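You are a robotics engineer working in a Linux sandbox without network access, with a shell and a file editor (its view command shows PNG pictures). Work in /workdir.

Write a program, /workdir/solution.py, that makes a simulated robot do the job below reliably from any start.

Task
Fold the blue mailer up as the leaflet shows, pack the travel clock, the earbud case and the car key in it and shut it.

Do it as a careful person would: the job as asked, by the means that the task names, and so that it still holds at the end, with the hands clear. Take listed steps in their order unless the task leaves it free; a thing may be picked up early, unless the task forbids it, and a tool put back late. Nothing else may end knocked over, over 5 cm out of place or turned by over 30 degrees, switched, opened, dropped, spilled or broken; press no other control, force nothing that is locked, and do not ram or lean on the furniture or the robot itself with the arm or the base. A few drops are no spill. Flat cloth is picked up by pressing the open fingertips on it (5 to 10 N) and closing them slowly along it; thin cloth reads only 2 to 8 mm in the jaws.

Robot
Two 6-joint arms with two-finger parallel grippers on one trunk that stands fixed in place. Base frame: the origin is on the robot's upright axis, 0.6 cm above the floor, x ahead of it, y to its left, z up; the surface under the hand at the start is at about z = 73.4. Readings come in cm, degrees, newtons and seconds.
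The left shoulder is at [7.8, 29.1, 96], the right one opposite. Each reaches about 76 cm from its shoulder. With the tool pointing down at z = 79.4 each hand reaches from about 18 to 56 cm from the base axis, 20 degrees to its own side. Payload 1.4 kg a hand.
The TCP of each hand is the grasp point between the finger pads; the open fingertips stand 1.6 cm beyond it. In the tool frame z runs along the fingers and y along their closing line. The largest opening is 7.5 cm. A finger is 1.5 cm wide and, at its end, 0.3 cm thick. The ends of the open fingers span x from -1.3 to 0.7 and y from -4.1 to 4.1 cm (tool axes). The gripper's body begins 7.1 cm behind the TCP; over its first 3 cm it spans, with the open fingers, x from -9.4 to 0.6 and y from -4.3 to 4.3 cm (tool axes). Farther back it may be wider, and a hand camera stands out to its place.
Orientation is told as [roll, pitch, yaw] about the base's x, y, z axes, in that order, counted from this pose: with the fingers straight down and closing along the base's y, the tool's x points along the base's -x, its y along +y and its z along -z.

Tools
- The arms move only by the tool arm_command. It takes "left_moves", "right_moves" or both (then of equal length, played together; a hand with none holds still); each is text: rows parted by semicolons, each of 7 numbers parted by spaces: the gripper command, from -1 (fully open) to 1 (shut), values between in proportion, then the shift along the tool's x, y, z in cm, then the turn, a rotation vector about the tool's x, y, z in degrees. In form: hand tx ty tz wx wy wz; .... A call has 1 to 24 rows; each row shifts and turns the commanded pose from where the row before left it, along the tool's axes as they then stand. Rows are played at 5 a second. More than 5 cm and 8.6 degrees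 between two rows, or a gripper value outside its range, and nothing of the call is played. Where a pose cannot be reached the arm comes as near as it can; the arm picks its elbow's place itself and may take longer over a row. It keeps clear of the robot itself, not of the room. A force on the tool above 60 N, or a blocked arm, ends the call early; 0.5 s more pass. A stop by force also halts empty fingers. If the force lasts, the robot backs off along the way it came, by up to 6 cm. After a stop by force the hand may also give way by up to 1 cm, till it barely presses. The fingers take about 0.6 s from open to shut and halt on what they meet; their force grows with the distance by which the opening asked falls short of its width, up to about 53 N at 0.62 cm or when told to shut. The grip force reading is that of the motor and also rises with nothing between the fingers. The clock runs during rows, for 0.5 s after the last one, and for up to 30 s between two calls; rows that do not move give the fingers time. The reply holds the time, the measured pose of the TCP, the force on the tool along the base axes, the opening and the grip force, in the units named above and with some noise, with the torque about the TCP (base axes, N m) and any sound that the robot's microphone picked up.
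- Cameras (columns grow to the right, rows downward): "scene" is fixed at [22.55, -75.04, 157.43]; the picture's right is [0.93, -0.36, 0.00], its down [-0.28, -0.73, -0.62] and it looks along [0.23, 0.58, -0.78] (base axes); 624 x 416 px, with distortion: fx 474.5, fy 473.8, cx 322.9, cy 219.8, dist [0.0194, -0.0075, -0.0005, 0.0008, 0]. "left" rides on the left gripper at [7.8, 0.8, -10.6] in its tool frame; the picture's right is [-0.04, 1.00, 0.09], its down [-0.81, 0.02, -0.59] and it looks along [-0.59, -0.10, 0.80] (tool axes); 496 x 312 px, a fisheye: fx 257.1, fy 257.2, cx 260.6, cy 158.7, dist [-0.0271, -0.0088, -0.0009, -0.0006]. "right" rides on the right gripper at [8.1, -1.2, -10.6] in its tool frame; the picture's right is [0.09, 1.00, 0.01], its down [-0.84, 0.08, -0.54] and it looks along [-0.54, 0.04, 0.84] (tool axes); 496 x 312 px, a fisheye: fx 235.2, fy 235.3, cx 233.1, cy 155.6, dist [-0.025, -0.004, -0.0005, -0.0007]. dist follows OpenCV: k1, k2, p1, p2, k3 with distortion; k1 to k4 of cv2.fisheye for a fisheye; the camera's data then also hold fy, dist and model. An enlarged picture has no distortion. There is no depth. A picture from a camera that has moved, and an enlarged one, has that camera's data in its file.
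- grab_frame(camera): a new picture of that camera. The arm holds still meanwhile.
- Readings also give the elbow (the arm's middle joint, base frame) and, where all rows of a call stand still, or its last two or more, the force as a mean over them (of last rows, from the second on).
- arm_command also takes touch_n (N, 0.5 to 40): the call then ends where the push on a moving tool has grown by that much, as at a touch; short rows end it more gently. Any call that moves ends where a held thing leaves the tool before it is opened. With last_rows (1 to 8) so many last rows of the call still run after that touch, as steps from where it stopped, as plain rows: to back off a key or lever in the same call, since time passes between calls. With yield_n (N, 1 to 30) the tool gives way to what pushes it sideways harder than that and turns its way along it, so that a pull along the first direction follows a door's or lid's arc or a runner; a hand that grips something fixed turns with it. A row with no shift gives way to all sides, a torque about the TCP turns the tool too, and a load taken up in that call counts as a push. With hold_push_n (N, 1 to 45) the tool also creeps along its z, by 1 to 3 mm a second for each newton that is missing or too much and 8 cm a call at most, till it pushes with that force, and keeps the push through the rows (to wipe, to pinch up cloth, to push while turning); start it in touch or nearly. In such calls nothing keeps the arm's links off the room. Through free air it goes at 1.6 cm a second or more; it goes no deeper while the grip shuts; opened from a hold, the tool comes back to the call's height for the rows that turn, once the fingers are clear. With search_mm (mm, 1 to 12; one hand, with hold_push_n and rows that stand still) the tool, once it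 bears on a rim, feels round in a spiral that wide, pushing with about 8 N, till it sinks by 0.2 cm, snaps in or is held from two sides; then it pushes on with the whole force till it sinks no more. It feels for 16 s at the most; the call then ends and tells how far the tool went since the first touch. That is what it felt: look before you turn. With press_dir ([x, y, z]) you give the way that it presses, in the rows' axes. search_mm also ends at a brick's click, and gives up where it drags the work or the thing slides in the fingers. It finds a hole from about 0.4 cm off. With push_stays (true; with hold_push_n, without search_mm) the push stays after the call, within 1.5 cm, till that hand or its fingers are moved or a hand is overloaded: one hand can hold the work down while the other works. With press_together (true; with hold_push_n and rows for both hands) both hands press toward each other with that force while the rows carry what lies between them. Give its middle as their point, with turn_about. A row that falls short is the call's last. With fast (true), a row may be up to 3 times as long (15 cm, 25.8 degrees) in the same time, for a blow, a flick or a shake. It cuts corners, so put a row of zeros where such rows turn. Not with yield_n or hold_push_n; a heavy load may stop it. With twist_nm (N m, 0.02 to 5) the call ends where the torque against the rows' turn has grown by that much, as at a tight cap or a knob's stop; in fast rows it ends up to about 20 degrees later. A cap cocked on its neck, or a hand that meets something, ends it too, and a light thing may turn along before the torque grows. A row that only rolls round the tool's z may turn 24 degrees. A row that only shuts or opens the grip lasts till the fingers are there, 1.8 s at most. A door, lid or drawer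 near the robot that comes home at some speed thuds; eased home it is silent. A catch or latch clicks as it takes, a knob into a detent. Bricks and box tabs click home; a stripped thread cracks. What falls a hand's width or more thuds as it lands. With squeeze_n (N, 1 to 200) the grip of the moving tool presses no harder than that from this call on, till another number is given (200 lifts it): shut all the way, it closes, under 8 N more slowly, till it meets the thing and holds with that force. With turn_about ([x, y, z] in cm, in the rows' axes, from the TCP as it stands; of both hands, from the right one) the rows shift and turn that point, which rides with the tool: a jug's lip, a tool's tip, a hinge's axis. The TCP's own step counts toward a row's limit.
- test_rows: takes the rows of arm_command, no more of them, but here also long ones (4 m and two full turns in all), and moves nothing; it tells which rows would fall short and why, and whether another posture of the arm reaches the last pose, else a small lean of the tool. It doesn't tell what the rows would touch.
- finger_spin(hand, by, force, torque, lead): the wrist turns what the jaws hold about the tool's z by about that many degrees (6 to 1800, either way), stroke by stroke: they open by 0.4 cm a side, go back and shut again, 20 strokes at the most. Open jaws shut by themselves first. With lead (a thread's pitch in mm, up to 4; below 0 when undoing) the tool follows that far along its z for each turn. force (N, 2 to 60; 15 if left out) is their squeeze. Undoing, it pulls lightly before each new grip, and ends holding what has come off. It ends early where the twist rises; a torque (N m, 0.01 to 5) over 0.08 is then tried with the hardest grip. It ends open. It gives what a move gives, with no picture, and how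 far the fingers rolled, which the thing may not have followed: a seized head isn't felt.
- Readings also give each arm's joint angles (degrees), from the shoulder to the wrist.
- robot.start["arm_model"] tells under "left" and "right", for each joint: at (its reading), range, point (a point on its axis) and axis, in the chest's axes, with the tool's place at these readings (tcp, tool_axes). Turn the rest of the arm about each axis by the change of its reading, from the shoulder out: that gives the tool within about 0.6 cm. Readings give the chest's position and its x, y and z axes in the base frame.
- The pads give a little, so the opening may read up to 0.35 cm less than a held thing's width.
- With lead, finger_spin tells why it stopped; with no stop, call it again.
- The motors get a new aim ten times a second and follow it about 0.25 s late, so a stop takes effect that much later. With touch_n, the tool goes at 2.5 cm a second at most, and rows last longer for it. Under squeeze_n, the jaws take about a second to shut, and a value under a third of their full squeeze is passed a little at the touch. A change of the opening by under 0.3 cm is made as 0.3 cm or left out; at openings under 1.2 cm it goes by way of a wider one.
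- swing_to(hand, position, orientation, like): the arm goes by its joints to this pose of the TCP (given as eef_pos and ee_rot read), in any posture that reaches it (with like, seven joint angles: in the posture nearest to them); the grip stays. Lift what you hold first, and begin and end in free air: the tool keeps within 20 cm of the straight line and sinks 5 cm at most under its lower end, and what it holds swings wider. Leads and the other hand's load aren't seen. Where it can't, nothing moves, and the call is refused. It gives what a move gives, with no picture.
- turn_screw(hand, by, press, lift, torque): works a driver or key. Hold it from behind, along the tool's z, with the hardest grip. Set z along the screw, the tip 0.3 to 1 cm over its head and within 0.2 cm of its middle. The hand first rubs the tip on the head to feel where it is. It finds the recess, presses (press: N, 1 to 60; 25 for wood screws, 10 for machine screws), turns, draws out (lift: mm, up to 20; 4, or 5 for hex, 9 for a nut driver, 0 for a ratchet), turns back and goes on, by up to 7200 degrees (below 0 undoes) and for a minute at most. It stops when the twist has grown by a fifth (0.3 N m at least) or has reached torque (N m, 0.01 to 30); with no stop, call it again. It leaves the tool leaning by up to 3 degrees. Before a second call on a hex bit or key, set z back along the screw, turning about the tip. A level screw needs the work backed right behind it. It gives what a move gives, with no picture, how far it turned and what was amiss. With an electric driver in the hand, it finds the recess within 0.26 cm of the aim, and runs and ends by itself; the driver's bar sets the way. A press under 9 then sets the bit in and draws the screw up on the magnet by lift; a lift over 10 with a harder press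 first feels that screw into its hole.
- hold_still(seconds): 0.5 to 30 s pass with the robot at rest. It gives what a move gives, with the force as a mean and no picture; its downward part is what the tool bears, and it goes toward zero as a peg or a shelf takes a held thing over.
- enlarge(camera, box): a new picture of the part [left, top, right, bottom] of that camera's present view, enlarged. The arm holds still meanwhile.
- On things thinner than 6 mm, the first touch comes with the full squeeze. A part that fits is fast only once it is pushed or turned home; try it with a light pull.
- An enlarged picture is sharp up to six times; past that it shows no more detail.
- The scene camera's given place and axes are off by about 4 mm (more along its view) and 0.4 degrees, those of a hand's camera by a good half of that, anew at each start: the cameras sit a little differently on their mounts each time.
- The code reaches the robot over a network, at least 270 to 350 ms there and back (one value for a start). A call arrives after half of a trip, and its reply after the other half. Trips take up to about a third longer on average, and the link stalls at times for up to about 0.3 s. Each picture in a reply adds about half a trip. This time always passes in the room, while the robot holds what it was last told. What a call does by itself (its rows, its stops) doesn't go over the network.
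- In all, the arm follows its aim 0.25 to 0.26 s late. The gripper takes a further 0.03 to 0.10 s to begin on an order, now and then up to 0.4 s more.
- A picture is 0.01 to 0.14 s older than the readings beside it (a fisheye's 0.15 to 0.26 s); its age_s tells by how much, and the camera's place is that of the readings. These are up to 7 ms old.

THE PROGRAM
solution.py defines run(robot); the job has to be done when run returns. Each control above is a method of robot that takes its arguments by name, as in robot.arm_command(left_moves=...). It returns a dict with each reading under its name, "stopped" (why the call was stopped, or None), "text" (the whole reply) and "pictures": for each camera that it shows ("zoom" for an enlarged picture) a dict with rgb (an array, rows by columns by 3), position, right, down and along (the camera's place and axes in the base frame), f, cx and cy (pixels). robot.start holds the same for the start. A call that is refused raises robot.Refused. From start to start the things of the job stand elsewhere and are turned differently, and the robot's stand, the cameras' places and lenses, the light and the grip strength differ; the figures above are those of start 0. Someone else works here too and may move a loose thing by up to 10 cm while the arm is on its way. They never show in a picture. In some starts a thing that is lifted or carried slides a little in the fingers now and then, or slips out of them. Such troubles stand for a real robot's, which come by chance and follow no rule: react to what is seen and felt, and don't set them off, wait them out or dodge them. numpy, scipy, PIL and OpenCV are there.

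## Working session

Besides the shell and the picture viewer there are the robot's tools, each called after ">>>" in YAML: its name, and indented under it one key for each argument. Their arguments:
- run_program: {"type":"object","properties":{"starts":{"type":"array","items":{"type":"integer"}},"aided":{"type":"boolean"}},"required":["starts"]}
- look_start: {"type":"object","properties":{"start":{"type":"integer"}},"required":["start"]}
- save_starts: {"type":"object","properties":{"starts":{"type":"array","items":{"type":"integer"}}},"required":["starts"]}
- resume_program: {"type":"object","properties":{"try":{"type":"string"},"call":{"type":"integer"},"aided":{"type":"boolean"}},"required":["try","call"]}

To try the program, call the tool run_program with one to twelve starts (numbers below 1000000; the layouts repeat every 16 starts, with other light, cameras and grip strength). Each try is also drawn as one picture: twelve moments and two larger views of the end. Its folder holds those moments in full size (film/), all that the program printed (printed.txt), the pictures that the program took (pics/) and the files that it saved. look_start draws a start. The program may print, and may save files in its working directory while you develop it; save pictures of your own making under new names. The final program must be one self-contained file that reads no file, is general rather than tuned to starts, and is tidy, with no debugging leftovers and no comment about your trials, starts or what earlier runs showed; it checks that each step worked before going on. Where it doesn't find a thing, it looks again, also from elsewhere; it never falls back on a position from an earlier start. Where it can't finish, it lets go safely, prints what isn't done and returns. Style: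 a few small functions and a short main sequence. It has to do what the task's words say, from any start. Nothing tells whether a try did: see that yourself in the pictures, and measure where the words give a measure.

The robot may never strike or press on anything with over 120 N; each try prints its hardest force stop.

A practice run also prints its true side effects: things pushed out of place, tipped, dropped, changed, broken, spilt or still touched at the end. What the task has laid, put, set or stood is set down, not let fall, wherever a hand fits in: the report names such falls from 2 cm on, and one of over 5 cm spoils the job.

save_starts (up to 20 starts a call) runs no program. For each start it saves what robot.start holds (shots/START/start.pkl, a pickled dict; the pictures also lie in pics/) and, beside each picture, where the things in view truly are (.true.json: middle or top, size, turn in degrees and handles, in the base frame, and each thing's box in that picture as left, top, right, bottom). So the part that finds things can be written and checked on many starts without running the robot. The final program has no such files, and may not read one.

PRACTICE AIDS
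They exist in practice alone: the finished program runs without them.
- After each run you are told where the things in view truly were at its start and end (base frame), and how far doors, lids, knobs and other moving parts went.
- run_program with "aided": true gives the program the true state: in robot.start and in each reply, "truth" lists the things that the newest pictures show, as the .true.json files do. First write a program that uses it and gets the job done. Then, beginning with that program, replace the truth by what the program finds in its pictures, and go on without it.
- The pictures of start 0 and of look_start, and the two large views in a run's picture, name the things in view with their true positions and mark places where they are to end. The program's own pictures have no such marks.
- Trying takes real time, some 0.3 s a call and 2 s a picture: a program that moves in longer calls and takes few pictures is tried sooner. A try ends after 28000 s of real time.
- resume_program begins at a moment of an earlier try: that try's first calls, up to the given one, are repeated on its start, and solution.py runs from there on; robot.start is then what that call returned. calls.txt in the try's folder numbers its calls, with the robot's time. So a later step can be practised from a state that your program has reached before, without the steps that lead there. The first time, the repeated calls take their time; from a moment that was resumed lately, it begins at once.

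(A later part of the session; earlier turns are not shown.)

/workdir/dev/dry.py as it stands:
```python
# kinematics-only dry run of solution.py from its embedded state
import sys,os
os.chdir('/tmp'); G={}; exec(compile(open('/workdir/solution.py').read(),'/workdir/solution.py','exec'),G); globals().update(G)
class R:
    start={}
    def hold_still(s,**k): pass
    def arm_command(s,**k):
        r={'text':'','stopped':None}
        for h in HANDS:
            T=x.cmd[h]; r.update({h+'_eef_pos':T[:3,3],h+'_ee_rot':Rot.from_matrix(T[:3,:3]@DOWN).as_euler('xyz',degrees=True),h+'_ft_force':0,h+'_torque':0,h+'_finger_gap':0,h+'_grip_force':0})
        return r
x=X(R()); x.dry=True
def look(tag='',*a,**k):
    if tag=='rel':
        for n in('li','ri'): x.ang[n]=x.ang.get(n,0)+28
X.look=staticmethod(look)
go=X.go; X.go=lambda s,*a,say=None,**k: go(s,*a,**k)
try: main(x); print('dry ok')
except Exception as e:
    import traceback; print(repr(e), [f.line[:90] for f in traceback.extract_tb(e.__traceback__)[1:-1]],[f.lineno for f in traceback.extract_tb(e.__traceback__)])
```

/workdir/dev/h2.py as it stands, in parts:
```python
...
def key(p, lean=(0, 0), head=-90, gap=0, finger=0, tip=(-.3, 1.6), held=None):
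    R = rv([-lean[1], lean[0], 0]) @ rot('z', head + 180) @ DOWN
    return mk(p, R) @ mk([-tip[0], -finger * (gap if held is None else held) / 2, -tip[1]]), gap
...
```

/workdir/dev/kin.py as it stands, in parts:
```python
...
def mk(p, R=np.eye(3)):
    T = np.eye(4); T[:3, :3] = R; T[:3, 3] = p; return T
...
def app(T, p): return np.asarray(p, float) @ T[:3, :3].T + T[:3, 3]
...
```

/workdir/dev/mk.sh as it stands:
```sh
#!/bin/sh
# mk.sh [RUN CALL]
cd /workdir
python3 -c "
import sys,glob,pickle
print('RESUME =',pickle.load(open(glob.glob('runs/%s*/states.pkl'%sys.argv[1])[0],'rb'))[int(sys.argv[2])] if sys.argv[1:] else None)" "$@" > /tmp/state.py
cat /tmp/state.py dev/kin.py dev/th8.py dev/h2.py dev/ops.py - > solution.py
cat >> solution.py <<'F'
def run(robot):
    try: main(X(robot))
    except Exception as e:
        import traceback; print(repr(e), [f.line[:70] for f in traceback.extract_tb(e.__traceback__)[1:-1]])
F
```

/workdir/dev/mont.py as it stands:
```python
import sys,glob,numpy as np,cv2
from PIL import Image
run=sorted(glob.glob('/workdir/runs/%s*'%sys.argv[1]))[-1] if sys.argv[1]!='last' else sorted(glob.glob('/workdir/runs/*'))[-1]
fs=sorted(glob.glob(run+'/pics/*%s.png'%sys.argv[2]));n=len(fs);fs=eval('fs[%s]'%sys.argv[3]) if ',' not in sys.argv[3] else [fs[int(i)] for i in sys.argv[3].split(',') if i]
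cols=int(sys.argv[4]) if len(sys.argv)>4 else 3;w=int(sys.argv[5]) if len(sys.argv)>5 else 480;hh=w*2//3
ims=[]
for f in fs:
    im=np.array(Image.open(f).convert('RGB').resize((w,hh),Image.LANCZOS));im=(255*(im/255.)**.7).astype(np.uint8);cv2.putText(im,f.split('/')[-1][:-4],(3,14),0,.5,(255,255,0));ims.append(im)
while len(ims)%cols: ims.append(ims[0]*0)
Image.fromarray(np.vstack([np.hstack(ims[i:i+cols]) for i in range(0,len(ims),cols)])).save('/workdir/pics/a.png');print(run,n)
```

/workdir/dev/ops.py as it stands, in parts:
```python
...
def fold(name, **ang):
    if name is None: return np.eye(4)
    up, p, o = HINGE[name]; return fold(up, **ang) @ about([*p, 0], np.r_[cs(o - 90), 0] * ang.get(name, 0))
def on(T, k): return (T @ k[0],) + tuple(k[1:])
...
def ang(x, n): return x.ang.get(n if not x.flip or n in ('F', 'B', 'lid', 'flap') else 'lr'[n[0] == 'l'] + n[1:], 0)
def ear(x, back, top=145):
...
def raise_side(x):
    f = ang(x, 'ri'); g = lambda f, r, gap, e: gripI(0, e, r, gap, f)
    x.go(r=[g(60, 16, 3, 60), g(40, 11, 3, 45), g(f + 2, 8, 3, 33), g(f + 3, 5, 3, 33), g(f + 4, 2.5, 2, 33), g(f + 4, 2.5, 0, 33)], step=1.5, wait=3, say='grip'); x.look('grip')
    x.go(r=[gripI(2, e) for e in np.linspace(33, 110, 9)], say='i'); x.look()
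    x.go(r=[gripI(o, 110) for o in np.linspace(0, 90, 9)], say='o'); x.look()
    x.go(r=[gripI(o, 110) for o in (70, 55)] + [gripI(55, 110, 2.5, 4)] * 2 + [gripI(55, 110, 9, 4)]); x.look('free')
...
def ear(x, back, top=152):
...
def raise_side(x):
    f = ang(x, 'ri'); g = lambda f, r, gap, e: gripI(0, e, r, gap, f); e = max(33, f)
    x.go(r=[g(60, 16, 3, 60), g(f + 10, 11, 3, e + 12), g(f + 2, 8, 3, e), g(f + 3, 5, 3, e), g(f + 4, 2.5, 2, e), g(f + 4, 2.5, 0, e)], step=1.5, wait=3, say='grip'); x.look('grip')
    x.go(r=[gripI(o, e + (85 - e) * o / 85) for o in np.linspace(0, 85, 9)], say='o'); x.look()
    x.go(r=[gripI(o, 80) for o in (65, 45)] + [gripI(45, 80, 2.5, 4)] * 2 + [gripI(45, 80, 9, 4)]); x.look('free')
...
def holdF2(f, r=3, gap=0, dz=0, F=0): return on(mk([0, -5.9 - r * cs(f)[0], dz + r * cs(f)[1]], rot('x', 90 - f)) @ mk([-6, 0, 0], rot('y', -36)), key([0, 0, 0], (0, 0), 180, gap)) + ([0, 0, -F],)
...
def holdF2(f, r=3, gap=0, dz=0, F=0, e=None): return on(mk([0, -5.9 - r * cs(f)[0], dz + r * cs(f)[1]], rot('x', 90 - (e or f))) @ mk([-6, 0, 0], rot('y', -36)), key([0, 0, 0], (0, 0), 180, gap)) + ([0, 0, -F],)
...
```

>>> resume_program:
  try: "048_start8"
  call: 131
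  aided: true

```text
start 8: the program ran to its end; ended at 271 s after 10 calls; force stops 0; side effects: lp box front is still touched; lp box right inner is still touched; picture: runs/050_start8/film.png
truly, at the start (base frame, cm): blue mailer middle [40.1, 9.6, 73.5], turned -112.0 degrees; travel clock middle [52.6, 41.3, 74.2], turned -87.0 degrees; blue mailer inside top [40.5, 9.4, 73.7], turned -112.0 degrees; earbud case middle [25.8, 42.6, 74.5], turned -94.0 degrees; car key middle [44.0, -30.2, 74.2], turned -148.0 degrees; blue mailer left front ear middle [36.5, 24.2, 73.5], turned to -0.0 degrees (shut 90.0, open 0.0); blue mailer left wall top middle [46.4, 24.8, 73.5], turned to 0.0 degrees (shut 90.0, open 0.0); blue mailer left inner wall middle [47.7, 28.0, 73.5], turned to 0.0 degrees (shut 90.0, open 0.0); blue mailer left outer wall middle [45.1, 21.6, 73.5], turned to -0.0 degrees (shut 90.0, open 0.0); blue mailer front wall middle [31.8, 13.0, 73.5], turned to 0.0 degrees (shut 90.0, open 0.0); blue mailer left back ear middle [53.0, 17.4, 73.5], turned to 0.0 degrees (shut 90.0, open 0.0); blue mailer right inner wall middle [32.6, -8.9, 73.5], turned to 0.0 degrees (shut 90.0, open 0.0); blue mailer right front ear middle [27.3, 1.7, 73.5], turned to -0.0 degrees (shut 90.0, open 0.0); blue mailer back wall middle [48.5, 6.1, 73.5], turned to -0.0 degrees (shut 90.0, open 0.0); blue mailer right wall top middle [33.9, -5.7, 73.5], turned to 0.0 degrees (shut 90.0, open 0.0); blue mailer right outer wall middle [35.2, -2.5, 73.5], turned to -0.0 degrees (shut 90.0, open 0.0)
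truly, at the end (base frame, cm): blue mailer middle [39.9, -0.2, 73.5], turned -91.0 degrees; travel clock middle [52.6, 41.3, 74.2], turned -87.0 degrees; blue mailer inside top [40.3, -0.2, 73.7], turned -91.0 degrees; earbud case middle [25.8, 42.6, 74.5], turned -94.0 degrees; car key middle [44.0, -30.2, 74.2], turned -148.0 degrees; blue mailer right front ear middle [36.5, -9.7, 76.5], turned to 89.5 degrees (shut 90.0, open 0.0); blue mailer right inner wall middle [39.8, -8.0, 77.1], turned to 59.0 degrees (shut 90.0, open 0.0); blue mailer right outer wall middle [39.8, -10.1, 76.7], turned to 88.7 degrees (shut 90.0, open 0.0); blue mailer right wall top middle [39.8, -9.8, 79.8], turned to 92.0 degrees (shut 90.0, open 0.0); blue mailer left front ear middle [34.1, 11.9, 76.5], turned to 0.0 degrees (shut 90.0, open 0.0); blue mailer right back ear middle [43.2, -9.8, 76.6], turned to 89.4 degrees (shut 90.0, open 0.0); blue mailer front wall middle [34.0, -0.2, 76.6], turned to 89.8 degrees (shut 90.0, open 0.0); blue mailer left outer wall middle [40.0, 12.8, 73.5], turned to 0.4 degrees (shut 90.0, open 0.0); blue mailer left wall top middle [40.0, 16.3, 73.6], turned to 1.2 degrees (shut 90.0, open 0.0); blue mailer right lid wing middle [46.1, -11.3, 85.6], turned to 1.3 degrees (shut 90.0, open 0.0); blue mailer back wall middle [45.9, -0.3, 76.7], turned to 87.4 degrees (shut 90.0, open 0.0)
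truly, parts that move: blue mailer left front ear turns from 90 (shut) to 0 (open) degrees: -0 at the start, -0 to -0 on the way, 0 at the end; blue mailer left wall top turns from 90 (shut) to 0 (open) degrees: 0 at the start, 0 to 1.2 on the way, 1.2 at the end; blue mailer left inner wall turns from 90 (shut) to 0 (open) degrees: 0 at the start, 0 to 61 on the way, 61 at the end; blue mailer left outer wall turns from 90 (shut) to 0 (open) degrees: -0 at the start, -0 to 0.4 on the way, 0.4 at the end; blue mailer front wall turns from 90 (shut) to 0 (open) degrees: 0 at the start, 0 to 89.8 on the way, 89.8 at the end; blue mailer left back ear turns from 90 (shut) to 0 (open) degrees: 0 at the start, 0 to 0 on the way, 0 at the end; blue mailer right inner wall turns from 90 (shut) to 0 (open) degrees: 0 at the start, 0 to 69.5 on the way, 59 at the end; blue mailer right front ear turns from 90 (shut) to 0 (open) degrees: -0 at the start, -0 to 89.8 on the way, 89.5 at the end
LOOK open [39.9  -0.24] 73.5 -90.5 tilt 0 ri=34 ro=90 rt=7 #133
   t r tip [10.92 -1.5   5.05] lag [ 2.1  2.   0.8  5.  -4.8 -0.8] F [1.6, 2.5, 8.5] T [0.25, -0.03, -0.01] gap 4.03 1.3
LOOK  [39.9  -0.24] 73.5 -90.6 tilt 0 ri=62 ro=89 rt=98 #135
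   down r tip [ 9.71 -1.03  3.14] lag [ 0.5  0.6  0.3  1.5 -0.8  0. ] F [-0.6, 0.7, 3.2] T [0.07, 0.0, 0.0] gap 4.0 0.4
LOOK  [39.9  -0.24] 73.5 -90.6 tilt 0 ri=60 #137
   shut r tip [ 8.95 -1.05  3.07] lag [ 0.4  0.5  0.2  1.2 -0.8 -0. ] F [-4.6, -3.9, 10.6] T [0.92, -0.15, 0.18] gap 1.98 50.4
LOOK  [39.9  -0.24] 73.5 -90.6 tilt 0 B=87 ri=70 rt=93 #139
LOOK open [39.9  -0.24] 73.5 -90.6 tilt 0 ri=59 #141
```

```bash
cd /workdir && cat runs/047_start8/printed.txt; tail -25 runs/047_start8/solution.py | head -22; cat runs/046_start8/printed.txt; python3 dev/mont.py 050 zoom 1: 2 640
```

```text
LOOK loose [39.77 -0.4 ] 73.6 -90.9 tilt 0 rt=47 #139
   sq r tip [ 9.4  -1.33  3.1 ] lag [ 0.2  0.1  0.1 -0.1 -0.6  0.2] F [1.8, 1.0, -2.3] T [-0.02, -0.06, -0.03] gap 1.18 7.0
LOOK  [39.7  -0.53] 73.7 -91.2 tilt 1 rt=50 #141
   down r tip [ 9.57 -1.52  1.69] lag [ 2.2  0.7  1.3  1.3 -5.5 -0.7] F [-2.5, 0.2, 23.7] T [0.01, -0.21, -0.03] gap 0.9 8.9
LOOK  [39.57 -0.49] 73.5 -91.6 tilt 0 ri=118 rt=61 #143
LOOK loose [39.35 -1.23] 74.0 -92.1 tilt 2 ri=121 rt=51 #145
   sq r tip [ 9.47 -1.26  3.02] lag [ 0.2  0.  -0.   0.2 -0.4  0.2] F [0.9, 3.4, -3.7] T [-0.4, -0.06, -0.03] gap 0.99 13.7
LOOK  [39.3  -1.29] 74.0 -92.3 tilt 2 ri=122 rt=56 #147
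   down r tip [ 9.69 -2.35  1.23] lag [ 3.5  1.4  1.8  2.3 -8.9 -0.8] F [-3.5, -0.4, 34.4] T [-0.21, -0.42, -0.17] gap 0.86 29.1
LOOK  [39.22 -0.94] 73.5 -93.5 tilt 0 ri=120 rt=59 #149
LOOK open [39.52 -0.89] 73.6 -92.7 tilt 1 ri=113 ro=89 rt=47 #151
EARS[1][:2] = [(-37, 60, 4, -70), (0, 60, 2, -75)]
def nudge(x):
    k = lambda a, out=0: key(app(fold('B', B=a), [12.3, 19.3, -.4]) + [out, 0, 0], (45, -8), -90)
    x.go(r=[k(100, 6), k(68, 5), k(68)] + [k(a) for a in (75, 85, 91)], wait=1, say='nudge'); x.look()
    x.go(r=[k(82), k(82, 5), k(100, 7), key([22, 0, 17], (15, -20), -90)]); x.look('nudged')
def roll(x):
    o0, i0 = ang(x, 'ro'), ang(x, 'ri') + ang(x, 'rt')
    def k(o, t, i, off=0, gap=None):
        p = app(fold('ri', ro=o, rt=t, ri=i), [21.1, -1.5, -.3 - off]); return key(p, (np.interp(o + t + i, [50, 150], [55, 0]), -28), -90, min(6, 10.1 - p[0]) if gap is None else gap, 1)
    x.go(r=[on(mk([5, 0, 5]), k(o0, 0, i0, 2, 0)), k(o0, 0, i0, 2, 0)]); x.look('at')
    x.go(r=[k(o0 + (90 - o0) * min(1, 1.7 * s), 0, i0 + (90 - i0) * s, 0, 6 * s) for s in np.linspace(0, 1, 9)], say='180'); x.look()
    x.go(r=[k(90, 45 * s, 90) for s in np.linspace(0, 1, 5)], say='225'); x.look()
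    x.go(r=[k(90, 45 + 30 * s, 90 + 13 * s) for s in np.linspace(0, 1, 7)], wait=2, say='268'); x.look()
    x.go(r=key([9.48, -1.5, 2.2], (0, -28), -90, 0), wait=3, say='shut'); x.look()
def main(x):
    k = lambda z, F=0, g=0: key([9.48, -1.5, z], (0, -28), -90, g) + ([0, 0, -F],)
    for sq in (8, 16):
        x.go(r=[k(3, 0, 1.5)] * 3); x.look('loose')
        x.go(r=[k(3)] * 6, squeeze_n=sq, say='sq'); x.look()
        x.go(r=[k(z, F) for z, F in zip(np.linspace(3, 1.5, 8), np.linspace(0, 1.5 * sq, 8))], wait=2, say='down'); x.look()
    x.go(r=[k(2, 0, 1.5)] * 3 + [k(2, 0, 4)] * 3); x.look('open')
def run(robot):
LOOK at [39.9  -0.24] 73.5 -90.5 tilt 0 rbe=84 rfe=82 ro=25 #129
   180 r tip [ 8.42 -1.22  7.37] lag [ 0.3  0.1  0.1  0.1 -0.3 -0.1] F [-1.1, -0.8, 2.4] T [0.05, 0.02, 0.0] gap 5.95 0.0
LOOK  [39.9  -0.24] 73.5 -90.5 tilt 0 rbe=90 rfe=90 ri=74 ro=90 rt=19 #131
   225 r tip [ 8.15 -1.22  4.22] lag [ 0.3 -0.   0.2 -0.1 -0.8 -0.4] F [-0.4, 0.6, 2.2] T [0.0, 0.03, 0.01] gap 3.78 1.0
LOOK  [39.9  -0.24] 73.5 -90.5 tilt 0 B=88 ri=119 rt=15 #133
   !! stopped in row 9 (right hand): the held thing left the tool; the commanded pose is now the measured one []
   268 r tip [ 9.27 -1.06  2.86] lag [0. 0. 0. 0. 0. 0.] F [-0.2, 0.1, 0.3] T [0.04, -0.02, 0.01] gap 1.47 1.8
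LOOK  [39.9  -0.21] 73.5 -90.4 tilt 0 ri=126 rt=46 #135
   shut r tip [ 9.56 -1.17  2.72] lag [ 0.3 -0.1  0.5 -0.6 -1.1 -0.5] F [-0.8, 0.1, 4.2] T [-0.2, -0.09, -0.08] gap 0.83 45.8
LOOK  [39.9  -0.21] 73.5 -90.4 tilt 0 ri=124 rt=56 #137
/workdir/runs/050_start8 6
```

View /workdir/pics/a.png

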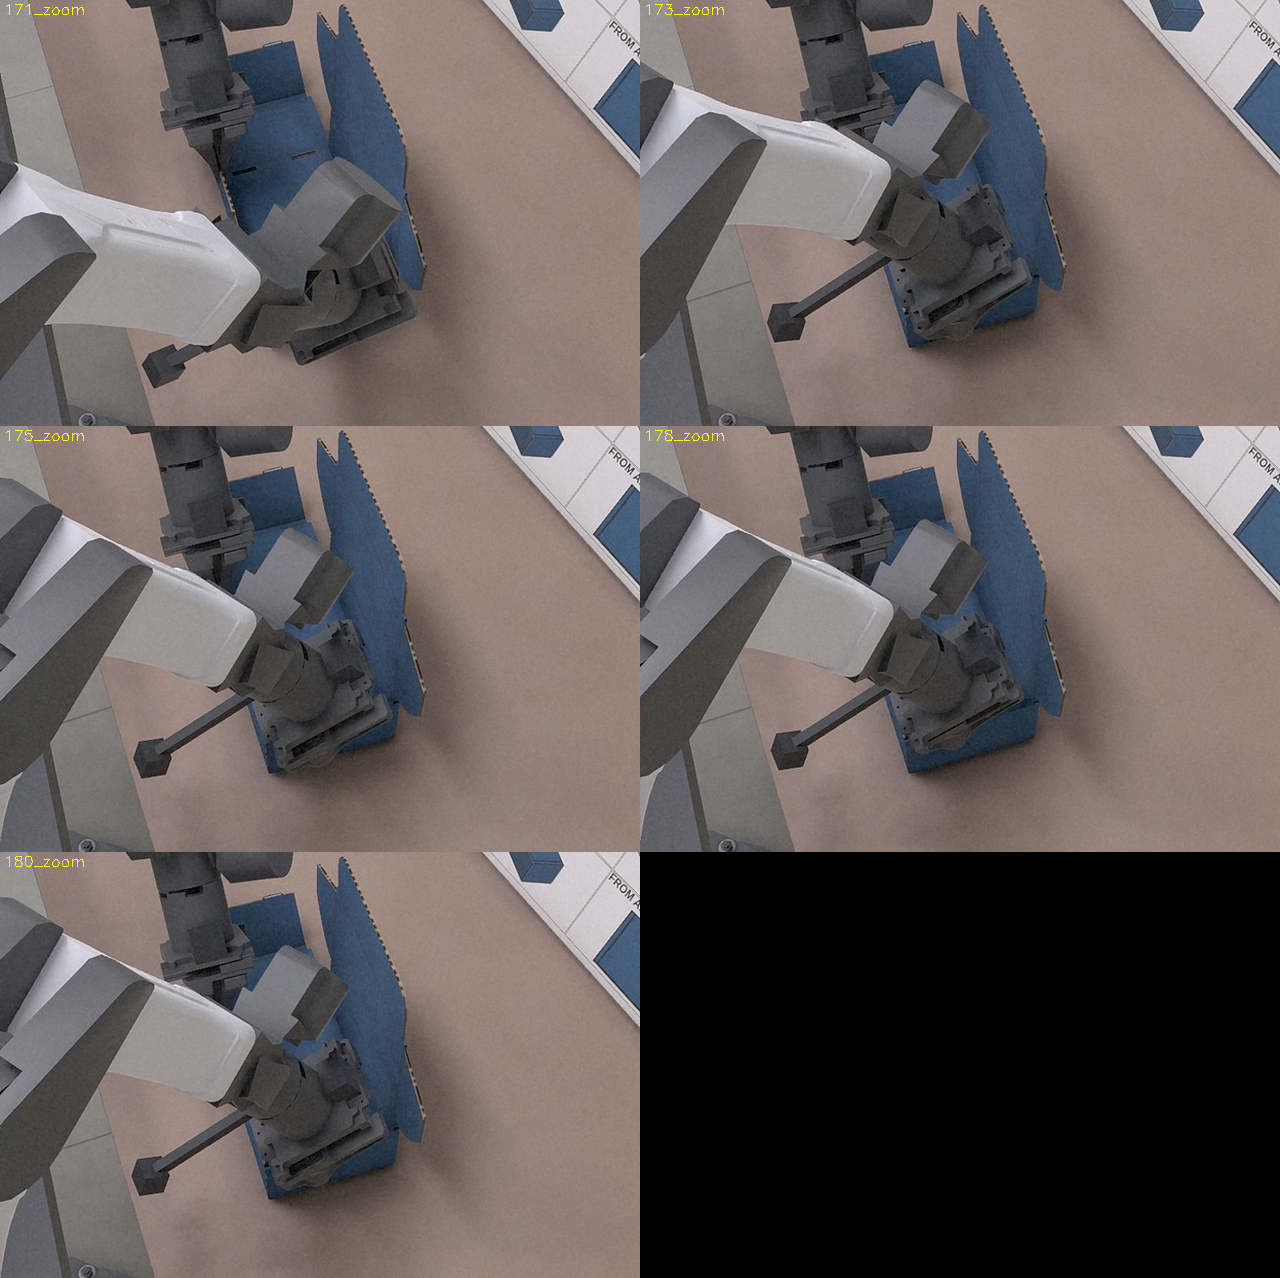

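```bash
cd /workdir/dev && cat > /tmp/m.py <<'E'
def main(x):
    c = lambda u, z, g: key([u, -1.5, z], (0, -28), -90, g, 1)
    x.go(r=[c(7.5, 2.0, 4)], wait=1); x.look()
    for u, z, g in ((8.0, 2.5, 2.4), (8.5, 2.9, 1.8), (8.9, 3.1, 1.3)):
        x.go(r=[c(u, z, g)], step=.15, wait=2, say='c'); x.look()
    x.go(r=[key([9.48, -1.5, 3.1], (0, -28), -90, 0)] * 6, squeeze_n=6, say='sq'); x.look()
    x.go(r=[key([9.48, -1.5, 2.6], (0, -28), -90, 0)] * 3, say='down'); x.look()
    x.go(r=[key([9.48, -1.5, 2.6], (0, -28), -90, 0)] * 4, squeeze_n=200, say='hard'); x.look()
    x.go(r=[key([9.48, -1.5, 2.6], (0, -28), -90, 4)] * 4); x.look('open')
E
./mk.sh 050 141 < /tmp/m.py && python3 dry.py
```

```text
dry ok
```

>>> resume_program:
  try: "050_start8"
  call: 141
  aided: true

```text
start 8: the program ran to its end; ended at 289 s after 16 calls; force stops 0; side effects: lp box front is still touched; picture: runs/051_start8/film.png
truly, at the start (base frame, cm): blue mailer middle [40.1, 9.6, 73.5], turned -112.0 degrees; travel clock middle [52.6, 41.3, 74.2], turned -87.0 degrees; blue mailer inside top [40.5, 9.4, 73.7], turned -112.0 degrees; earbud case middle [25.8, 42.6, 74.5], turned -94.0 degrees; car key middle [44.0, -30.2, 74.2], turned -148.0 degrees; blue mailer left front ear middle [36.5, 24.2, 73.5], turned to -0.0 degrees (shut 90.0, open 0.0); blue mailer left wall top middle [46.4, 24.8, 73.5], turned to 0.0 degrees (shut 90.0, open 0.0); blue mailer left inner wall middle [47.7, 28.0, 73.5], turned to 0.0 degrees (shut 90.0, open 0.0); blue mailer left outer wall middle [45.1, 21.6, 73.5], turned to -0.0 degrees (shut 90.0, open 0.0); blue mailer front wall middle [31.8, 13.0, 73.5], turned to 0.0 degrees (shut 90.0, open 0.0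); blue mailer left back ear middle [53.0, 17.4, 73.5], turned to 0.0 degrees (shut 90.0, open 0.0); blue mailer right inner wall middle [32.6, -8.9, 73.5], turned to 0.0 degrees (shut 90.0, open 0.0); blue mailer right front ear middle [27.3, 1.7, 73.5], turned to -0.0 degrees (shut 90.0, open 0.0); blue mailer back wall middle [48.5, 6.1, 73.5], turned to -0.0 degrees (shut 90.0, open 0.0); blue mailer right wall top middle [33.9, -5.7, 73.5], turned to 0.0 degrees (shut 90.0, open 0.0); blue mailer right outer wall middle [35.2, -2.5, 73.5], turned to -0.0 degrees (shut 90.0, open 0.0)
truly, at the end (base frame, cm): blue mailer middle [39.4, -0.9, 73.7], turned -92.0 degrees; travel clock middle [52.6, 41.3, 74.2], turned -87.0 degrees; blue mailer inside top [39.8, -0.9, 73.9], turned -92.0 degrees; earbud case middle [25.8, 42.6, 74.5], turned -94.0 degrees; car key middle [44.0, -30.2, 74.2], turned -148.0 degrees; blue mailer right front ear middle [35.8, -10.2, 76.9], turned to 89.5 degrees (shut 90.0, open 0.0); blue mailer right outer wall middle [39.0, -10.7, 77.1], turned to 89.7 degrees (shut 90.0, open 0.0); blue mailer right inner wall middle [39.1, -9.9, 77.2], turned to 101.4 degrees (shut 90.0, open 0.0); blue mailer right wall top middle [39.1, -10.3, 80.3], turned to 77.8 degrees (shut 90.0, open 0.0); blue mailer left front ear middle [34.0, 11.5, 76.5], turned to 0.0 degrees (shut 90.0, open 0.0); blue mailer right back ear middle [42.5, -10.5, 77.0], turned to 89.5 degrees (shut 90.0, open 0.0); blue mailer front wall middle [33.5, -0.6, 76.8], turned to 89.9 degrees (shut 90.0, open 0.0); blue mailer left outer wall middle [39.9, 12.1, 73.5], turned to 1.2 degrees (shut 90.0, open 0.0); blue mailer left wall top middle [40.1, 15.6, 73.5], turned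 to 1.2 degrees (shut 90.0, open 0.0); blue mailer left inner wall middle [40.1, 17.4, 76.3], turned to 61.0 degrees (shut 90.0, open 0.0); blue mailer right lid wing middle [45.3, -11.9, 86.0], turned to 1.3 degrees (shut 90.0, open 0.0)
truly, parts that move: blue mailer left front ear turns from 90 (shut) to 0 (open) degrees: -0 at the start, -0 to -0 on the way, 0 at the end; blue mailer left wall top turns from 90 (shut) to 0 (open) degrees: 0 at the start, 0 to 1.2 on the way, 1.2 at the end; blue mailer left inner wall turns from 90 (shut) to 0 (open) degrees: 0 at the start, 0 to 61 on the way, 61 at the end; blue mailer left outer wall turns from 90 (shut) to 0 (open) degrees: -0 at the start, -0 to 1.8 on the way, 1.2 at the end; blue mailer front wall turns from 90 (shut) to 0 (open) degrees: 0 at the start, 0 to 90.7 on the way, 89.9 at the end; blue mailer left back ear turns from 90 (shut) to 0 (open) degrees: 0 at the start, 0 to 0 on the way, 0 at the end; blue mailer right inner wall turns from 90 (shut) to 0 (open) degrees: 0 at the start, 0 to 109.2 on the way, 101.4 at the end; blue mailer right front ear turns from 90 (shut) to 0 (open) degrees: -0 at the start, -0 to 89.8 on the way, 89.5 at the end
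LOOK  [39.9  -0.24] 73.5 -90.6 tilt 0 rt=98 #143
   c r tip [ 8.75 -1.25  2.39] lag [ 0.2  0.4 -0.1  0.9 -0.4 -0.2] F [2.3, 0.0, -2.8] T [0.17, -0.02, -0.03] gap 2.34 8.2
LOOK  [39.82 -0.26] 73.5 -90.8 tilt 0 F=90 ri=68 rt=94 #145
   c r tip [ 9.08 -1.3   2.68] lag [ 0.2  0.3 -0.2  1.1 -0.1 -0.5] F [0.3, -0.5, -3.1] T [0.42, -0.02, -0.04] gap 1.98 15.2
LOOK  [39.7 -0.5] 73.7 -91.1 tilt 1 ri=81 rt=85 #147
   c r tip [ 9.21 -1.44  2.88] lag [ 0.1  0.3 -0.2  1.2  0.1 -0.5] F [2.1, -0.1, -3.3] T [0.39, 0.05, -0.01] gap 1.54 23.5
LOOK  [39.47 -0.69] 73.8 -91.4 tilt 2 ri=96 rt=75 #149
   sq r tip [ 9.18 -1.38  2.96] lag [ 0.1  0.3 -0.2  0.8 -0.1 -0.4] F [1.9, 0.6, -4.1] T [0.08, 0.0, -0.02] gap 1.54 6.5
LOOK  [39.3  -0.87] 73.8 -91.8 tilt 2 ri=97 #151
   down r tip [ 9.05 -1.19  2.8 ] lag [ 0.3  0.4  0.2  0.9 -0.6 -0.2] F [2.3, 0.6, -0.8] T [0.08, 0.03, 0.01] gap 1.54 5.4
LOOK  [39.3  -0.87] 73.8 -91.8 tilt 1  #153
   hard r tip [ 9.28 -1.23  2.76] lag [ 0.3  0.2  0.1  0.2 -0.8 -0.3] F [0.9, -0.2, -1.0] T [-0.17, 0.09, -0.02] gap 0.93 50.7
LOOK  [39.3  -0.87] 73.7 -91.8 tilt 1 ri=109 rt=70 #155
LOOK open [39.4  -0.91] 73.7 -92.2 tilt 1 ri=101 rt=78 #157
```

```bash
cd /workdir/dev && tail -5 ../runs/051_start8/calls.txt | cut -c1-300; grep -il click ../runs/0*/calls.txt; cat > /tmp/m.py <<'E'
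def main(x):
    c = lambda z, g, F=0: key([9.48, 0, z], (0, -28), -90, g) + ([0, 0, -F],)
    x.go(r=[c(8, 4), c(8, 0), c(8, 0)]); x.look('up')
    r = x.go(r=[c(6.7, 0), c(6.4, 0, 5), c(6.4, 0, 10)], step=.4, wait=2, say='press'); print(r['text'], list(r)); x.look()
    r = x.go(r=[c(6.4, 0, 20)], step=.4, wait=2, say='press'); x.look()
    x.go(r=[c(6.6, 0), c(9, 0), key([22, 0, 17], (15, -20), -90)]); x.look('free', size=60, at=(6, 0, 3), cams='lr')
E
./mk.sh 051 157 < /tmp/m.py && python3 dry.py
```

```text
153 283.8 s enlarge
154 285.7 s arm_command
155 285.9 s enlarge
156 287.9 s arm_command
157 288.2 s enlarge
 ['text', 'stopped', 'left_eef_pos', 'left_ee_rot', 'left_ft_force', 'left_torque', 'left_finger_gap', 'left_grip_force', 'right_eef_pos', 'right_ee_rot', 'right_ft_force', 'right_torque', 'right_finger_gap', 'right_grip_force']
dry ok
```

>>> resume_program:
  try: "051_start8"
  call: 157
  aided: true

```text
start 8: the program ran to its end; ended at 302 s after 10 calls; force stops 0; side effects: lp box front is still touched; picture: runs/052_start8/film.png
truly, at the start (base frame, cm): blue mailer middle [40.1, 9.6, 73.5], turned -112.0 degrees; travel clock middle [52.6, 41.3, 74.2], turned -87.0 degrees; blue mailer inside top [40.5, 9.4, 73.7], turned -112.0 degrees; earbud case middle [25.8, 42.6, 74.5], turned -94.0 degrees; car key middle [44.0, -30.2, 74.2], turned -148.0 degrees; blue mailer left front ear middle [36.5, 24.2, 73.5], turned to -0.0 degrees (shut 90.0, open 0.0); blue mailer left wall top middle [46.4, 24.8, 73.5], turned to 0.0 degrees (shut 90.0, open 0.0); blue mailer left inner wall middle [47.7, 28.0, 73.5], turned to 0.0 degrees (shut 90.0, open 0.0); blue mailer left outer wall middle [45.1, 21.6, 73.5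], turned to -0.0 degrees (shut 90.0, open 0.0); blue mailer front wall middle [31.8, 13.0, 73.5], turned to 0.0 degrees (shut 90.0, open 0.0); blue mailer left back ear middle [53.0, 17.4, 73.5], turned to 0.0 degrees (shut 90.0, open 0.0); blue mailer right inner wall middle [32.6, -8.9, 73.5], turned to 0.0 degrees (shut 90.0, open 0.0); blue mailer right front ear middle [27.3, 1.7, 73.5], turned to -0.0 degrees (shut 90.0, open 0.0); blue mailer back wall middle [48.5, 6.1, 73.5], turned to -0.0 degrees (shut 90.0, open 0.0); blue mailer right wall top middle [33.9, -5.7, 73.5], turned to 0.0 degrees (shut 90.0, open 0.0); blue mailer right outer wall middle [35.2, -2.5, 73.5], turned to -0.0 degrees (shut 90.0, open 0.0)
truly, at the end (base frame, cm): blue mailer middle [39.6, -0.7, 73.5], turned -91.0 degrees; travel clock middle [52.6, 41.3, 74.2], turned -87.0 degrees; blue mailer inside top [40.0, -0.7, 73.7], turned -91.0 degrees; earbud case middle [25.8, 42.6, 74.5], turned -94.0 degrees; car key middle [44.0, -30.2, 74.2], turned -148.0 degrees; blue mailer left front ear middle [34.0, 11.6, 76.5], turned to 0.0 degrees (shut 90.0, open 0.0); blue mailer front wall middle [33.7, -0.5, 76.7], turned to 90.0 degrees (shut 90.0, open 0.0); blue mailer left outer wall middle [39.9, 12.3, 73.5], turned to 0.9 degrees (shut 90.0, open 0.0); blue mailer left wall top middle [40.0, 15.8, 73.6], turned to 1.2 degrees (shut 90.0, open 0.0); blue mailer left inner wall middle [40.0, 17.6, 76.4], turned to 61.0 degrees (shut 90.0, open 0.0); blue mailer left back ear middle [47.5, 10.8, 76.5], turned to -36.6 degrees (shut 90.0, open 0.0); blue mailer back wall middle [45.6, -0.8, 76.7], turned to 88.0 degrees (shut 90.0, open 0.0); blue mailer left lid wing middle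 [46.1, 10.3, 85.6], turned to 0.6 degrees (shut 90.0, open 0.0); blue mailer right lid wing middle [45.5, -11.8, 85.7], turned to 1.3 degrees (shut 90.0, open 0.0); blue mailer lid middle [45.8, -0.8, 85.6], turned to 1.0 degrees (shut 90.0, open 0.0); blue mailer right wall top middle [39.4, -10.2, 79.8], turned to 92.8 degrees (shut 90.0, open 0.0)
truly, parts that move: blue mailer left front ear turns from 90 (shut) to 0 (open) degrees: -0 at the start, -0 to -0 on the way, 0 at the end; blue mailer left wall top turns from 90 (shut) to 0 (open) degrees: 0 at the start, 0 to 1.2 on the way, 1.2 at the end; blue mailer left inner wall turns from 90 (shut) to 0 (open) degrees: 0 at the start, 0 to 61 on the way, 61 at the end; blue mailer left outer wall turns from 90 (shut) to 0 (open) degrees: -0 at the start, -0 to 1.8 on the way, 0.9 at the end; blue mailer front wall turns from 90 (shut) to 0 (open) degrees: 0 at the start, 0 to 90.7 on the way, 90 at the end; blue mailer left back ear turns from 90 (shut) to 0 (open) degrees: 0 at the start, -36.6 to 0 on the way, -36.6 at the end; blue mailer right inner wall turns from 90 (shut) to 0 (open) degrees: 0 at the start, 0 to 109.2 on the way, 86.4 at the end; blue mailer right front ear turns from 90 (shut) to 0 (open) degrees: -0 at the start, -0 to 90 on the way, 89.5 at the end
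LOOK up [39.42 -0.85] 73.7 -92.1 tilt 1  #159
   !! None ['heard: click, click']
   press r tip [9.38 0.04 6.68] lag [ 1.8  0.7  1.3  1.2 -5.  -0.4] F [-2.7, -0.7, 23.1] T [0.06, -0.03, -0.01] gap 0.0 36.5
clock: 294.5
left_eef_pos: [33.66, 6.06, 78.58]
left_ee_rot: [4.5, -39.9, -94.2]
left_ft_force: [-0.4, -4.5, 5.7]
left_mean force: [-0.87, -4.54, 6.07]
left_torque: [0.36, 0.0, -0.04]
left_finger_gap: 0.22
left_grip_force: 50.9
left_joint angles: [31.7, 23.2, 0.0, 131.2, 0.2, 58.0, -53.3]
left_elbow: [16.5, 23.5, 120.31]
right_eef_pos: [38.53, -10.67, 81.13]
right_ee_rot: [-3.5, -27.2, -0.7]
right_ft_force: [-2.7, -0.7, 23.1]
right_mean force: [-2.67, -0.89, 22.55]
right_torque: [0.06, -0.03, -0.01]
right_finger_gap: 0.0
right_grip_force: 36.5
right_joint angles: [35.2, 23.9, 0.0, 117.2, 18.4, 108.5, 33.4]
right_elbow: [16.39, -22.7, 120.1]
right joints allow a turn about the tool's z of: [80.0, -160.0]
chest position: [-0.04, -0.02, 95.99]
chest axes: [[1.0, 0.0, 0.0004], [0.0, 1.0, 0.0001], [-0.0004, -0.0001, 1.0]]
heard: click, click ['stopped', 'text', 'clock', 'left_eef_pos', 'left_ee_rot', 'left_ft_force', 'left_mean force', 'left_torque', 'left_finger_gap', 'left_grip_force', 'left_joint angles', 'left_elbow', 'right_eef_pos', 'right_ee_rot', 'right_ft_force', 'right_mean force', 'right_torque', 'right_finger_gap', 'right_grip_force', 'right_joint angles', 'right_elbow', "right joints allow a turn about the tool's z of", 'chest position', 'chest axes', 'heard', 'truth', 'pictures']
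LOOK  [39.57 -0.71] 73.5 -91.3 tilt 0 ri=92 ro=90 rt=89 #161
   press r tip [ 9.87 -0.72  5.96] lag [ 2.9  0.9  1.6  1.1 -7.6 -1.1] F [-3.5, -2.2, 31.5] T [0.07, -0.08, -0.1] gap 0.0 36.5
LOOK  [39.57 -0.71] 73.5 -91.3 tilt 0 ri=86 rt=94 #163
LOOK free [39.6  -0.66] 73.5 -91.2 tilt 0 rt=93 #167
```

```bash
cd /workdir && ls runs/052_start8/pics; python3 dev/mont.py 052 '' -4: 2 640
```

```text
200_zoom.json
200_zoom.png
202_zoom.json
202_zoom.png
204_zoom.json
204_zoom.png
206_zoom.json
206_zoom.png
208_zoom.json
208_zoom.png
209_left.json
209_left.png
211_right.json
211_right.png
/workdir/runs/052_start8 7
```

View /workdir/pics/a.png

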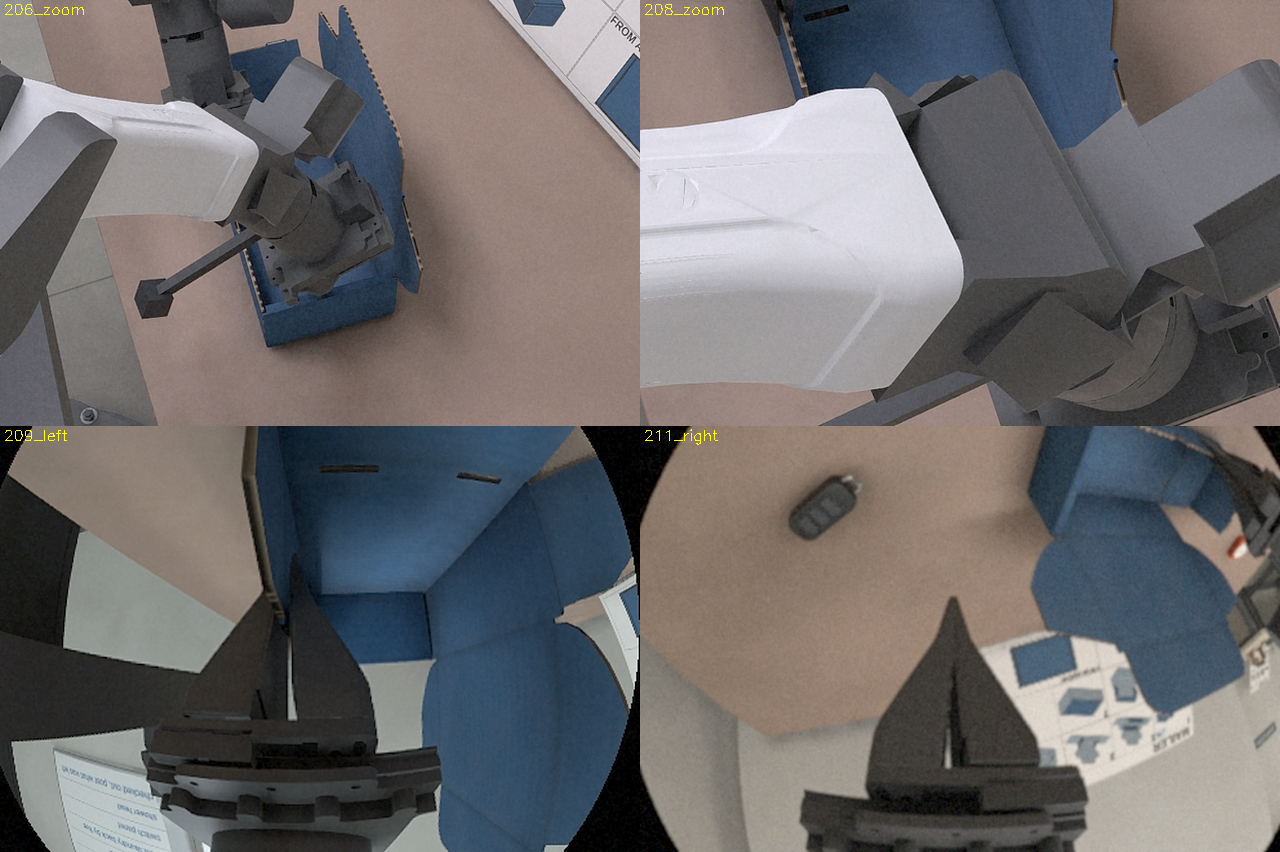

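```bash
cd /workdir/dev && cat >> ops.py <<'E'
def roll(x, tmax=78, at=False):
    o0, i0 = ang(x, 'ro'), ang(x, 'ri') + ang(x, 'rt')
    def k(o, t, i, r, lean, gap=None, off=0):
        p = app(fold('ri', ro=o, rt=t, ri=i), [16.82 + r, -1.5, -.25 - off]); return key(p, (lean, -28), -90, 10.05 - p[0] if gap is None else gap, 1)
    if not at: x.go(r=[on(mk([5, 0, 5]), k(o0, 0, i0, 3, 55, 0, 2)), k(o0, 0, i0, 3, 55, 0, 2)]); x.look('at')
    x.go(r=[k(o0 + (90 - o0) * s, 0, i0, 3 - .8 * s, 55 - 35 * s, 4.5 * s * s) for s in np.linspace(0, 1, 7)], say='up'); x.look()
    x.go(r=[k(90, tmax * s, i0 + (57 - i0) * min(1, 2 * s), 2.2 + 2.2 * s, 20 - 26 * s, 4.5) for s in np.linspace(0, 1, 10)], say='t'); x.look()
    x.go(r=[k(90, tmax + (68 - tmax) * s, 57 + 55 * s, 4.4 - .7 * s, -6 + 6 * s * s) for s in np.linspace(0, 1, 9)], wait=1, say='cage'); x.look()
    x.go(r=key([9.5, -1.5, 2.8], (0, -28), -90, 0), wait=3, say='shut'); x.look()
def click(x):
    c = lambda v, z, g, F=0: key([9.45, v, z], (0, -28), -90, g) + ([0, 0, -F],)
    x.go(r=[c(-1.5, 2.5, 0), c(-1.5, 2.4, 1.3), c(-1.5, 2.4, 3), c(-1.5, 2.4, 3), c(0, 8, 3), c(0, 8, 0), c(0, 8, 0)]); x.look('open')
    x.go(r=[c(0, 6.7, 0), c(0, 6.4, 0, 5), c(0, 6.4, 0, 10)], step=.4, wait=1, say='press')
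    x.go(r=[c(0, 6.6, 0), c(0, 9, 0)]); x.look('clicked')
def holdS(z=3, g=0, F=0): return key([-9.48, -1.5, z], (0, -28), -90, g) + ([0, 0, -F],)
E
cat > /tmp/m.py <<'E'
def main(x):
    x.flip = True
    x.go(l=[holdS(10, 4), holdS(3, 4)]); x.go(l=[holdS()] * 5, squeeze_n=15, say='held')
    x.flip = False
    x.go(l=[holdF2(90, 3, 4)] * 3 + [holdF2(90, 12, 4)]); x.flip = True
    x.go(r=[key([18, 0, 16], (25, -10), -90)]); x.look('over')
    ear(x, 1); ear(x, 0)
    raise_side(x)
E
./mk.sh 052 167 < /tmp/m.py && python3 dry.py
```

```text
dry ok
```

>>> resume_program:
  try: "052_start8"
  call: 167
  aided: true

```text
start 8: the program ran to its end; ended at 355 s after 27 calls; force stops 0; side effects: lp box right side is still touched; lp box right inner is still touched; picture: runs/053_start8/film.png
truly, at the start (base frame, cm): blue mailer middle [40.1, 9.6, 73.5], turned -112.0 degrees; travel clock middle [52.6, 41.3, 74.2], turned -87.0 degrees; blue mailer inside top [40.5, 9.4, 73.7], turned -112.0 degrees; earbud case middle [25.8, 42.6, 74.5], turned -94.0 degrees; car key middle [44.0, -30.2, 74.2], turned -148.0 degrees; blue mailer left front ear middle [36.5, 24.2, 73.5], turned to -0.0 degrees (shut 90.0, open 0.0); blue mailer left wall top middle [46.4, 24.8, 73.5], turned to 0.0 degrees (shut 90.0, open 0.0); blue mailer left inner wall middle [47.7, 28.0, 73.5], turned to 0.0 degrees (shut 90.0, open 0.0); blue mailer left outer wall middle [45.1, 21.6, 73.5], turned to -0.0 degrees (shut 90.0, open 0.0); blue mailer front wall middle [31.8, 13.0, 73.5], turned to 0.0 degrees (shut 90.0, open 0.0); blue mailer left back ear middle [53.0, 17.4, 73.5], turned to 0.0 degrees (shut 90.0, open 0.0); blue mailer right inner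 wall middle [32.6, -8.9, 73.5], turned to 0.0 degrees (shut 90.0, open 0.0); blue mailer right front ear middle [27.3, 1.7, 73.5], turned to -0.0 degrees (shut 90.0, open 0.0); blue mailer back wall middle [48.5, 6.1, 73.5], turned to -0.0 degrees (shut 90.0, open 0.0); blue mailer right wall top middle [33.9, -5.7, 73.5], turned to 0.0 degrees (shut 90.0, open 0.0); blue mailer right outer wall middle [35.2, -2.5, 73.5], turned to -0.0 degrees (shut 90.0, open 0.0)
truly, at the end (base frame, cm): blue mailer middle [38.2, -2.4, 73.5], turned -89.0 degrees; travel clock middle [52.6, 41.3, 74.2], turned -87.0 degrees; blue mailer inside top [38.6, -2.4, 73.7], turned -89.0 degrees; earbud case middle [25.8, 42.6, 74.5], turned -94.0 degrees; car key middle [44.0, -30.2, 74.2], turned -148.0 degrees; blue mailer right inner wall middle [38.4, -11.6, 76.7], turned to 88.4 degrees (shut 90.0, open 0.0); blue mailer right outer wall middle [38.4, -12.2, 76.7], turned to 90.4 degrees (shut 90.0, open 0.0); blue mailer right wall top middle [38.4, -11.8, 79.8], turned to 92.1 degrees (shut 90.0, open 0.0); blue mailer right back ear middle [41.8, -11.8, 76.7], turned to 90.0 degrees (shut 90.0, open 0.0); blue mailer left lid wing middle [42.8, 8.2, 85.7], turned to 41.4 degrees (shut 90.0, open 0.0); blue mailer front wall middle [32.3, -2.5, 76.7], turned to 89.4 degrees (shut 90.0, open 0.0); blue mailer right lid wing middle [44.8, -13.3, 85.7], turned to 1.3 degrees (shut 90.0, open 0.0); blue mailer left inner wall middle [37.8, 15.5, 76.4], turned to 67.7 degrees (shut 90.0, open 0.0); blue mailer left front ear middle [33.7, 9.0, 76.5], turned to 39.1 degrees (shut 90.0, open 0.0); blue mailer back wall middle [44.2, -2.3, 76.7], turned to 88.5 degrees (shut 90.0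, open 0.0); blue mailer left back ear middle [41.7, 8.5, 76.6], turned to 59.0 degrees (shut 90.0, open 0.0)
truly, parts that move: blue mailer left front ear turns from 90 (shut) to 0 (open) degrees: -0 at the start, -0 to 90.8 on the way, 39.1 at the end; blue mailer left wall top turns from 90 (shut) to 0 (open) degrees: 0 at the start, -0.4 to 10.1 on the way, 10.1 at the end; blue mailer left inner wall turns from 90 (shut) to 0 (open) degrees: 0 at the start, 0 to 122.2 on the way, 67.7 at the end; blue mailer left outer wall turns from 90 (shut) to 0 (open) degrees: -0 at the start, -0 to 3.7 on the way, 3.7 at the end; blue mailer front wall turns from 90 (shut) to 0 (open) degrees: 0 at the start, 0 to 90 on the way, 89.4 at the end; blue mailer left back ear turns from 90 (shut) to 0 (open) degrees: 0 at the start, -36.6 to 102.9 on the way, 59 at the end; blue mailer right inner wall turns from 90 (shut) to 0 (open) degrees: 0 at the start, 0 to 101.4 on the way, 88.4 at the end; blue mailer right front ear turns from 90 (shut) to 0 (open) degrees: -0 at the start, -0 to 90 on the way, 89.5 at the end
   held l tip [-9.43 -1.4   3.14] lag [ 0.1  0.1  0.1 -0.2 -0.  -0. ] F [1.0, -0.4, -0.1] T [0.03, 0.01, 0.01] gap 0.93 16.5
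LOOK over [39.6  -0.59] 73.5 -91.1 tilt 0 ri=88 #172
LOOK at [39.62 -0.61] 73.5 -91.3 tilt 0  #174
   90 r tip [11.74  3.95  3.52] lag [ 2.2  1.6  0.3  2.2 -4.7  4.4] F [4.2, 12.3, 2.5] T [-0.69, 0.0, -0.53] gap 0.0 39.6
LOOK  [36.95 -1.42] 73.5 -79.2 tilt 0 lbe=-4 li=92 lt=5 lw=3 ri=86 rt=94 #176
   !! stopped in row 8 (right hand): the held thing left the tool; the commanded pose is now the measured one []
   top r tip [7.2  4.3  3.07] lag [0. 0. 0. 0. 0. 0.] F [-0.2, 1.1, 0.7] T [-0.16, -0.02, 0.01] gap 0.0 39.3
LOOK  [38.1 -2.2] 73.5 -87.1 tilt 0 lbe=103 li=61 lo=0 lt=1 lw=70 ri=88 rt=92 #178
LOOK rbe [38.8  -2.34] 73.5 -90.6 tilt 0 lbe=59 lw=42 #180
LOOK at [38.8  -2.24] 73.5 -90.6 tilt 0 B=89 #182
   90 r tip [10.04 -2.01  2.94] lag [-0.3  0.1 -0.3  0.3  0.2 -1. ] F [-1.9, 2.2, 0.4] T [0.03, -0.01, -0.02] gap 0.0 39.3
LOOK  [38.8  -2.24] 73.5 -90.6 tilt 0 lfe=91 #184
   top r tip [ 4.92 -2.62  4.15] lag [ 0.8 -0.8  1.  -3.  -2.9 -1.5] F [2.4, -0.9, 4.5] T [0.26, -0.03, -0.17] gap 0.0 39.6
LOOK  [38.22 -1.7 ] 73.5 -88.0 tilt 0 lfe=51 li=122 lw=31 #186
LOOK rfe [38.17 -1.4 ] 73.5 -88.0 tilt 0 lfe=39 li=68 lt=0 #188
   grip r tip [17.36 -1.5   2.39] lag [ 0.  -0.2  0.  -0.3  0.1 -0.5] F [0.6, 0.8, -1.0] T [0.03, 0.15, 0.08] gap 0.22 50.8
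LOOK grip [38.17 -1.55] 73.5 -87.9 tilt 0  #190
   o r tip [14.33 -2.13  9.04] lag [-0.8  3.4 -0.6  9.3  0.6  0.1] F [-0.3, 11.1, -3.2] T [0.3, 0.17, 0.17] gap 0.22 51.3
LOOK  [37.77 -2.6 ] 75.6 -87.9 tilt 12 li=70 lo=4 lt=10 ri=86 rt=94 #192
LOOK free [38.2  -2.39] 73.5 -88.9 tilt 0 li=68 lw=41 ri=88 rt=92 #194
```

```bash
cd /workdir/dev && cat > /tmp/m.py <<'E'
def main(x):
    k = lambda a, F=0: key(app(fold('ri', ri=a), [21.3, -1.5, .3]), (0, -20), -90) + ([0, 0, -F],)
    x.go(r=[key([16, -1.5, 9], (0, -20), -90), k(80)] + [k(a) for a in np.linspace(70, 0, 7)] + [k(0, 6)], wait=1)
    x.go(r=[k(a) for a in (0, 20, 50, 70)] + [key([22, 0, 16], (25, -10), -90)]); x.look('flat')
    ear(x, 1); ear(x, 0)
    raise_side(x)
E
./mk.sh 053 172 < /tmp/m.py && python3 dry.py
```

```text
dry ok
```

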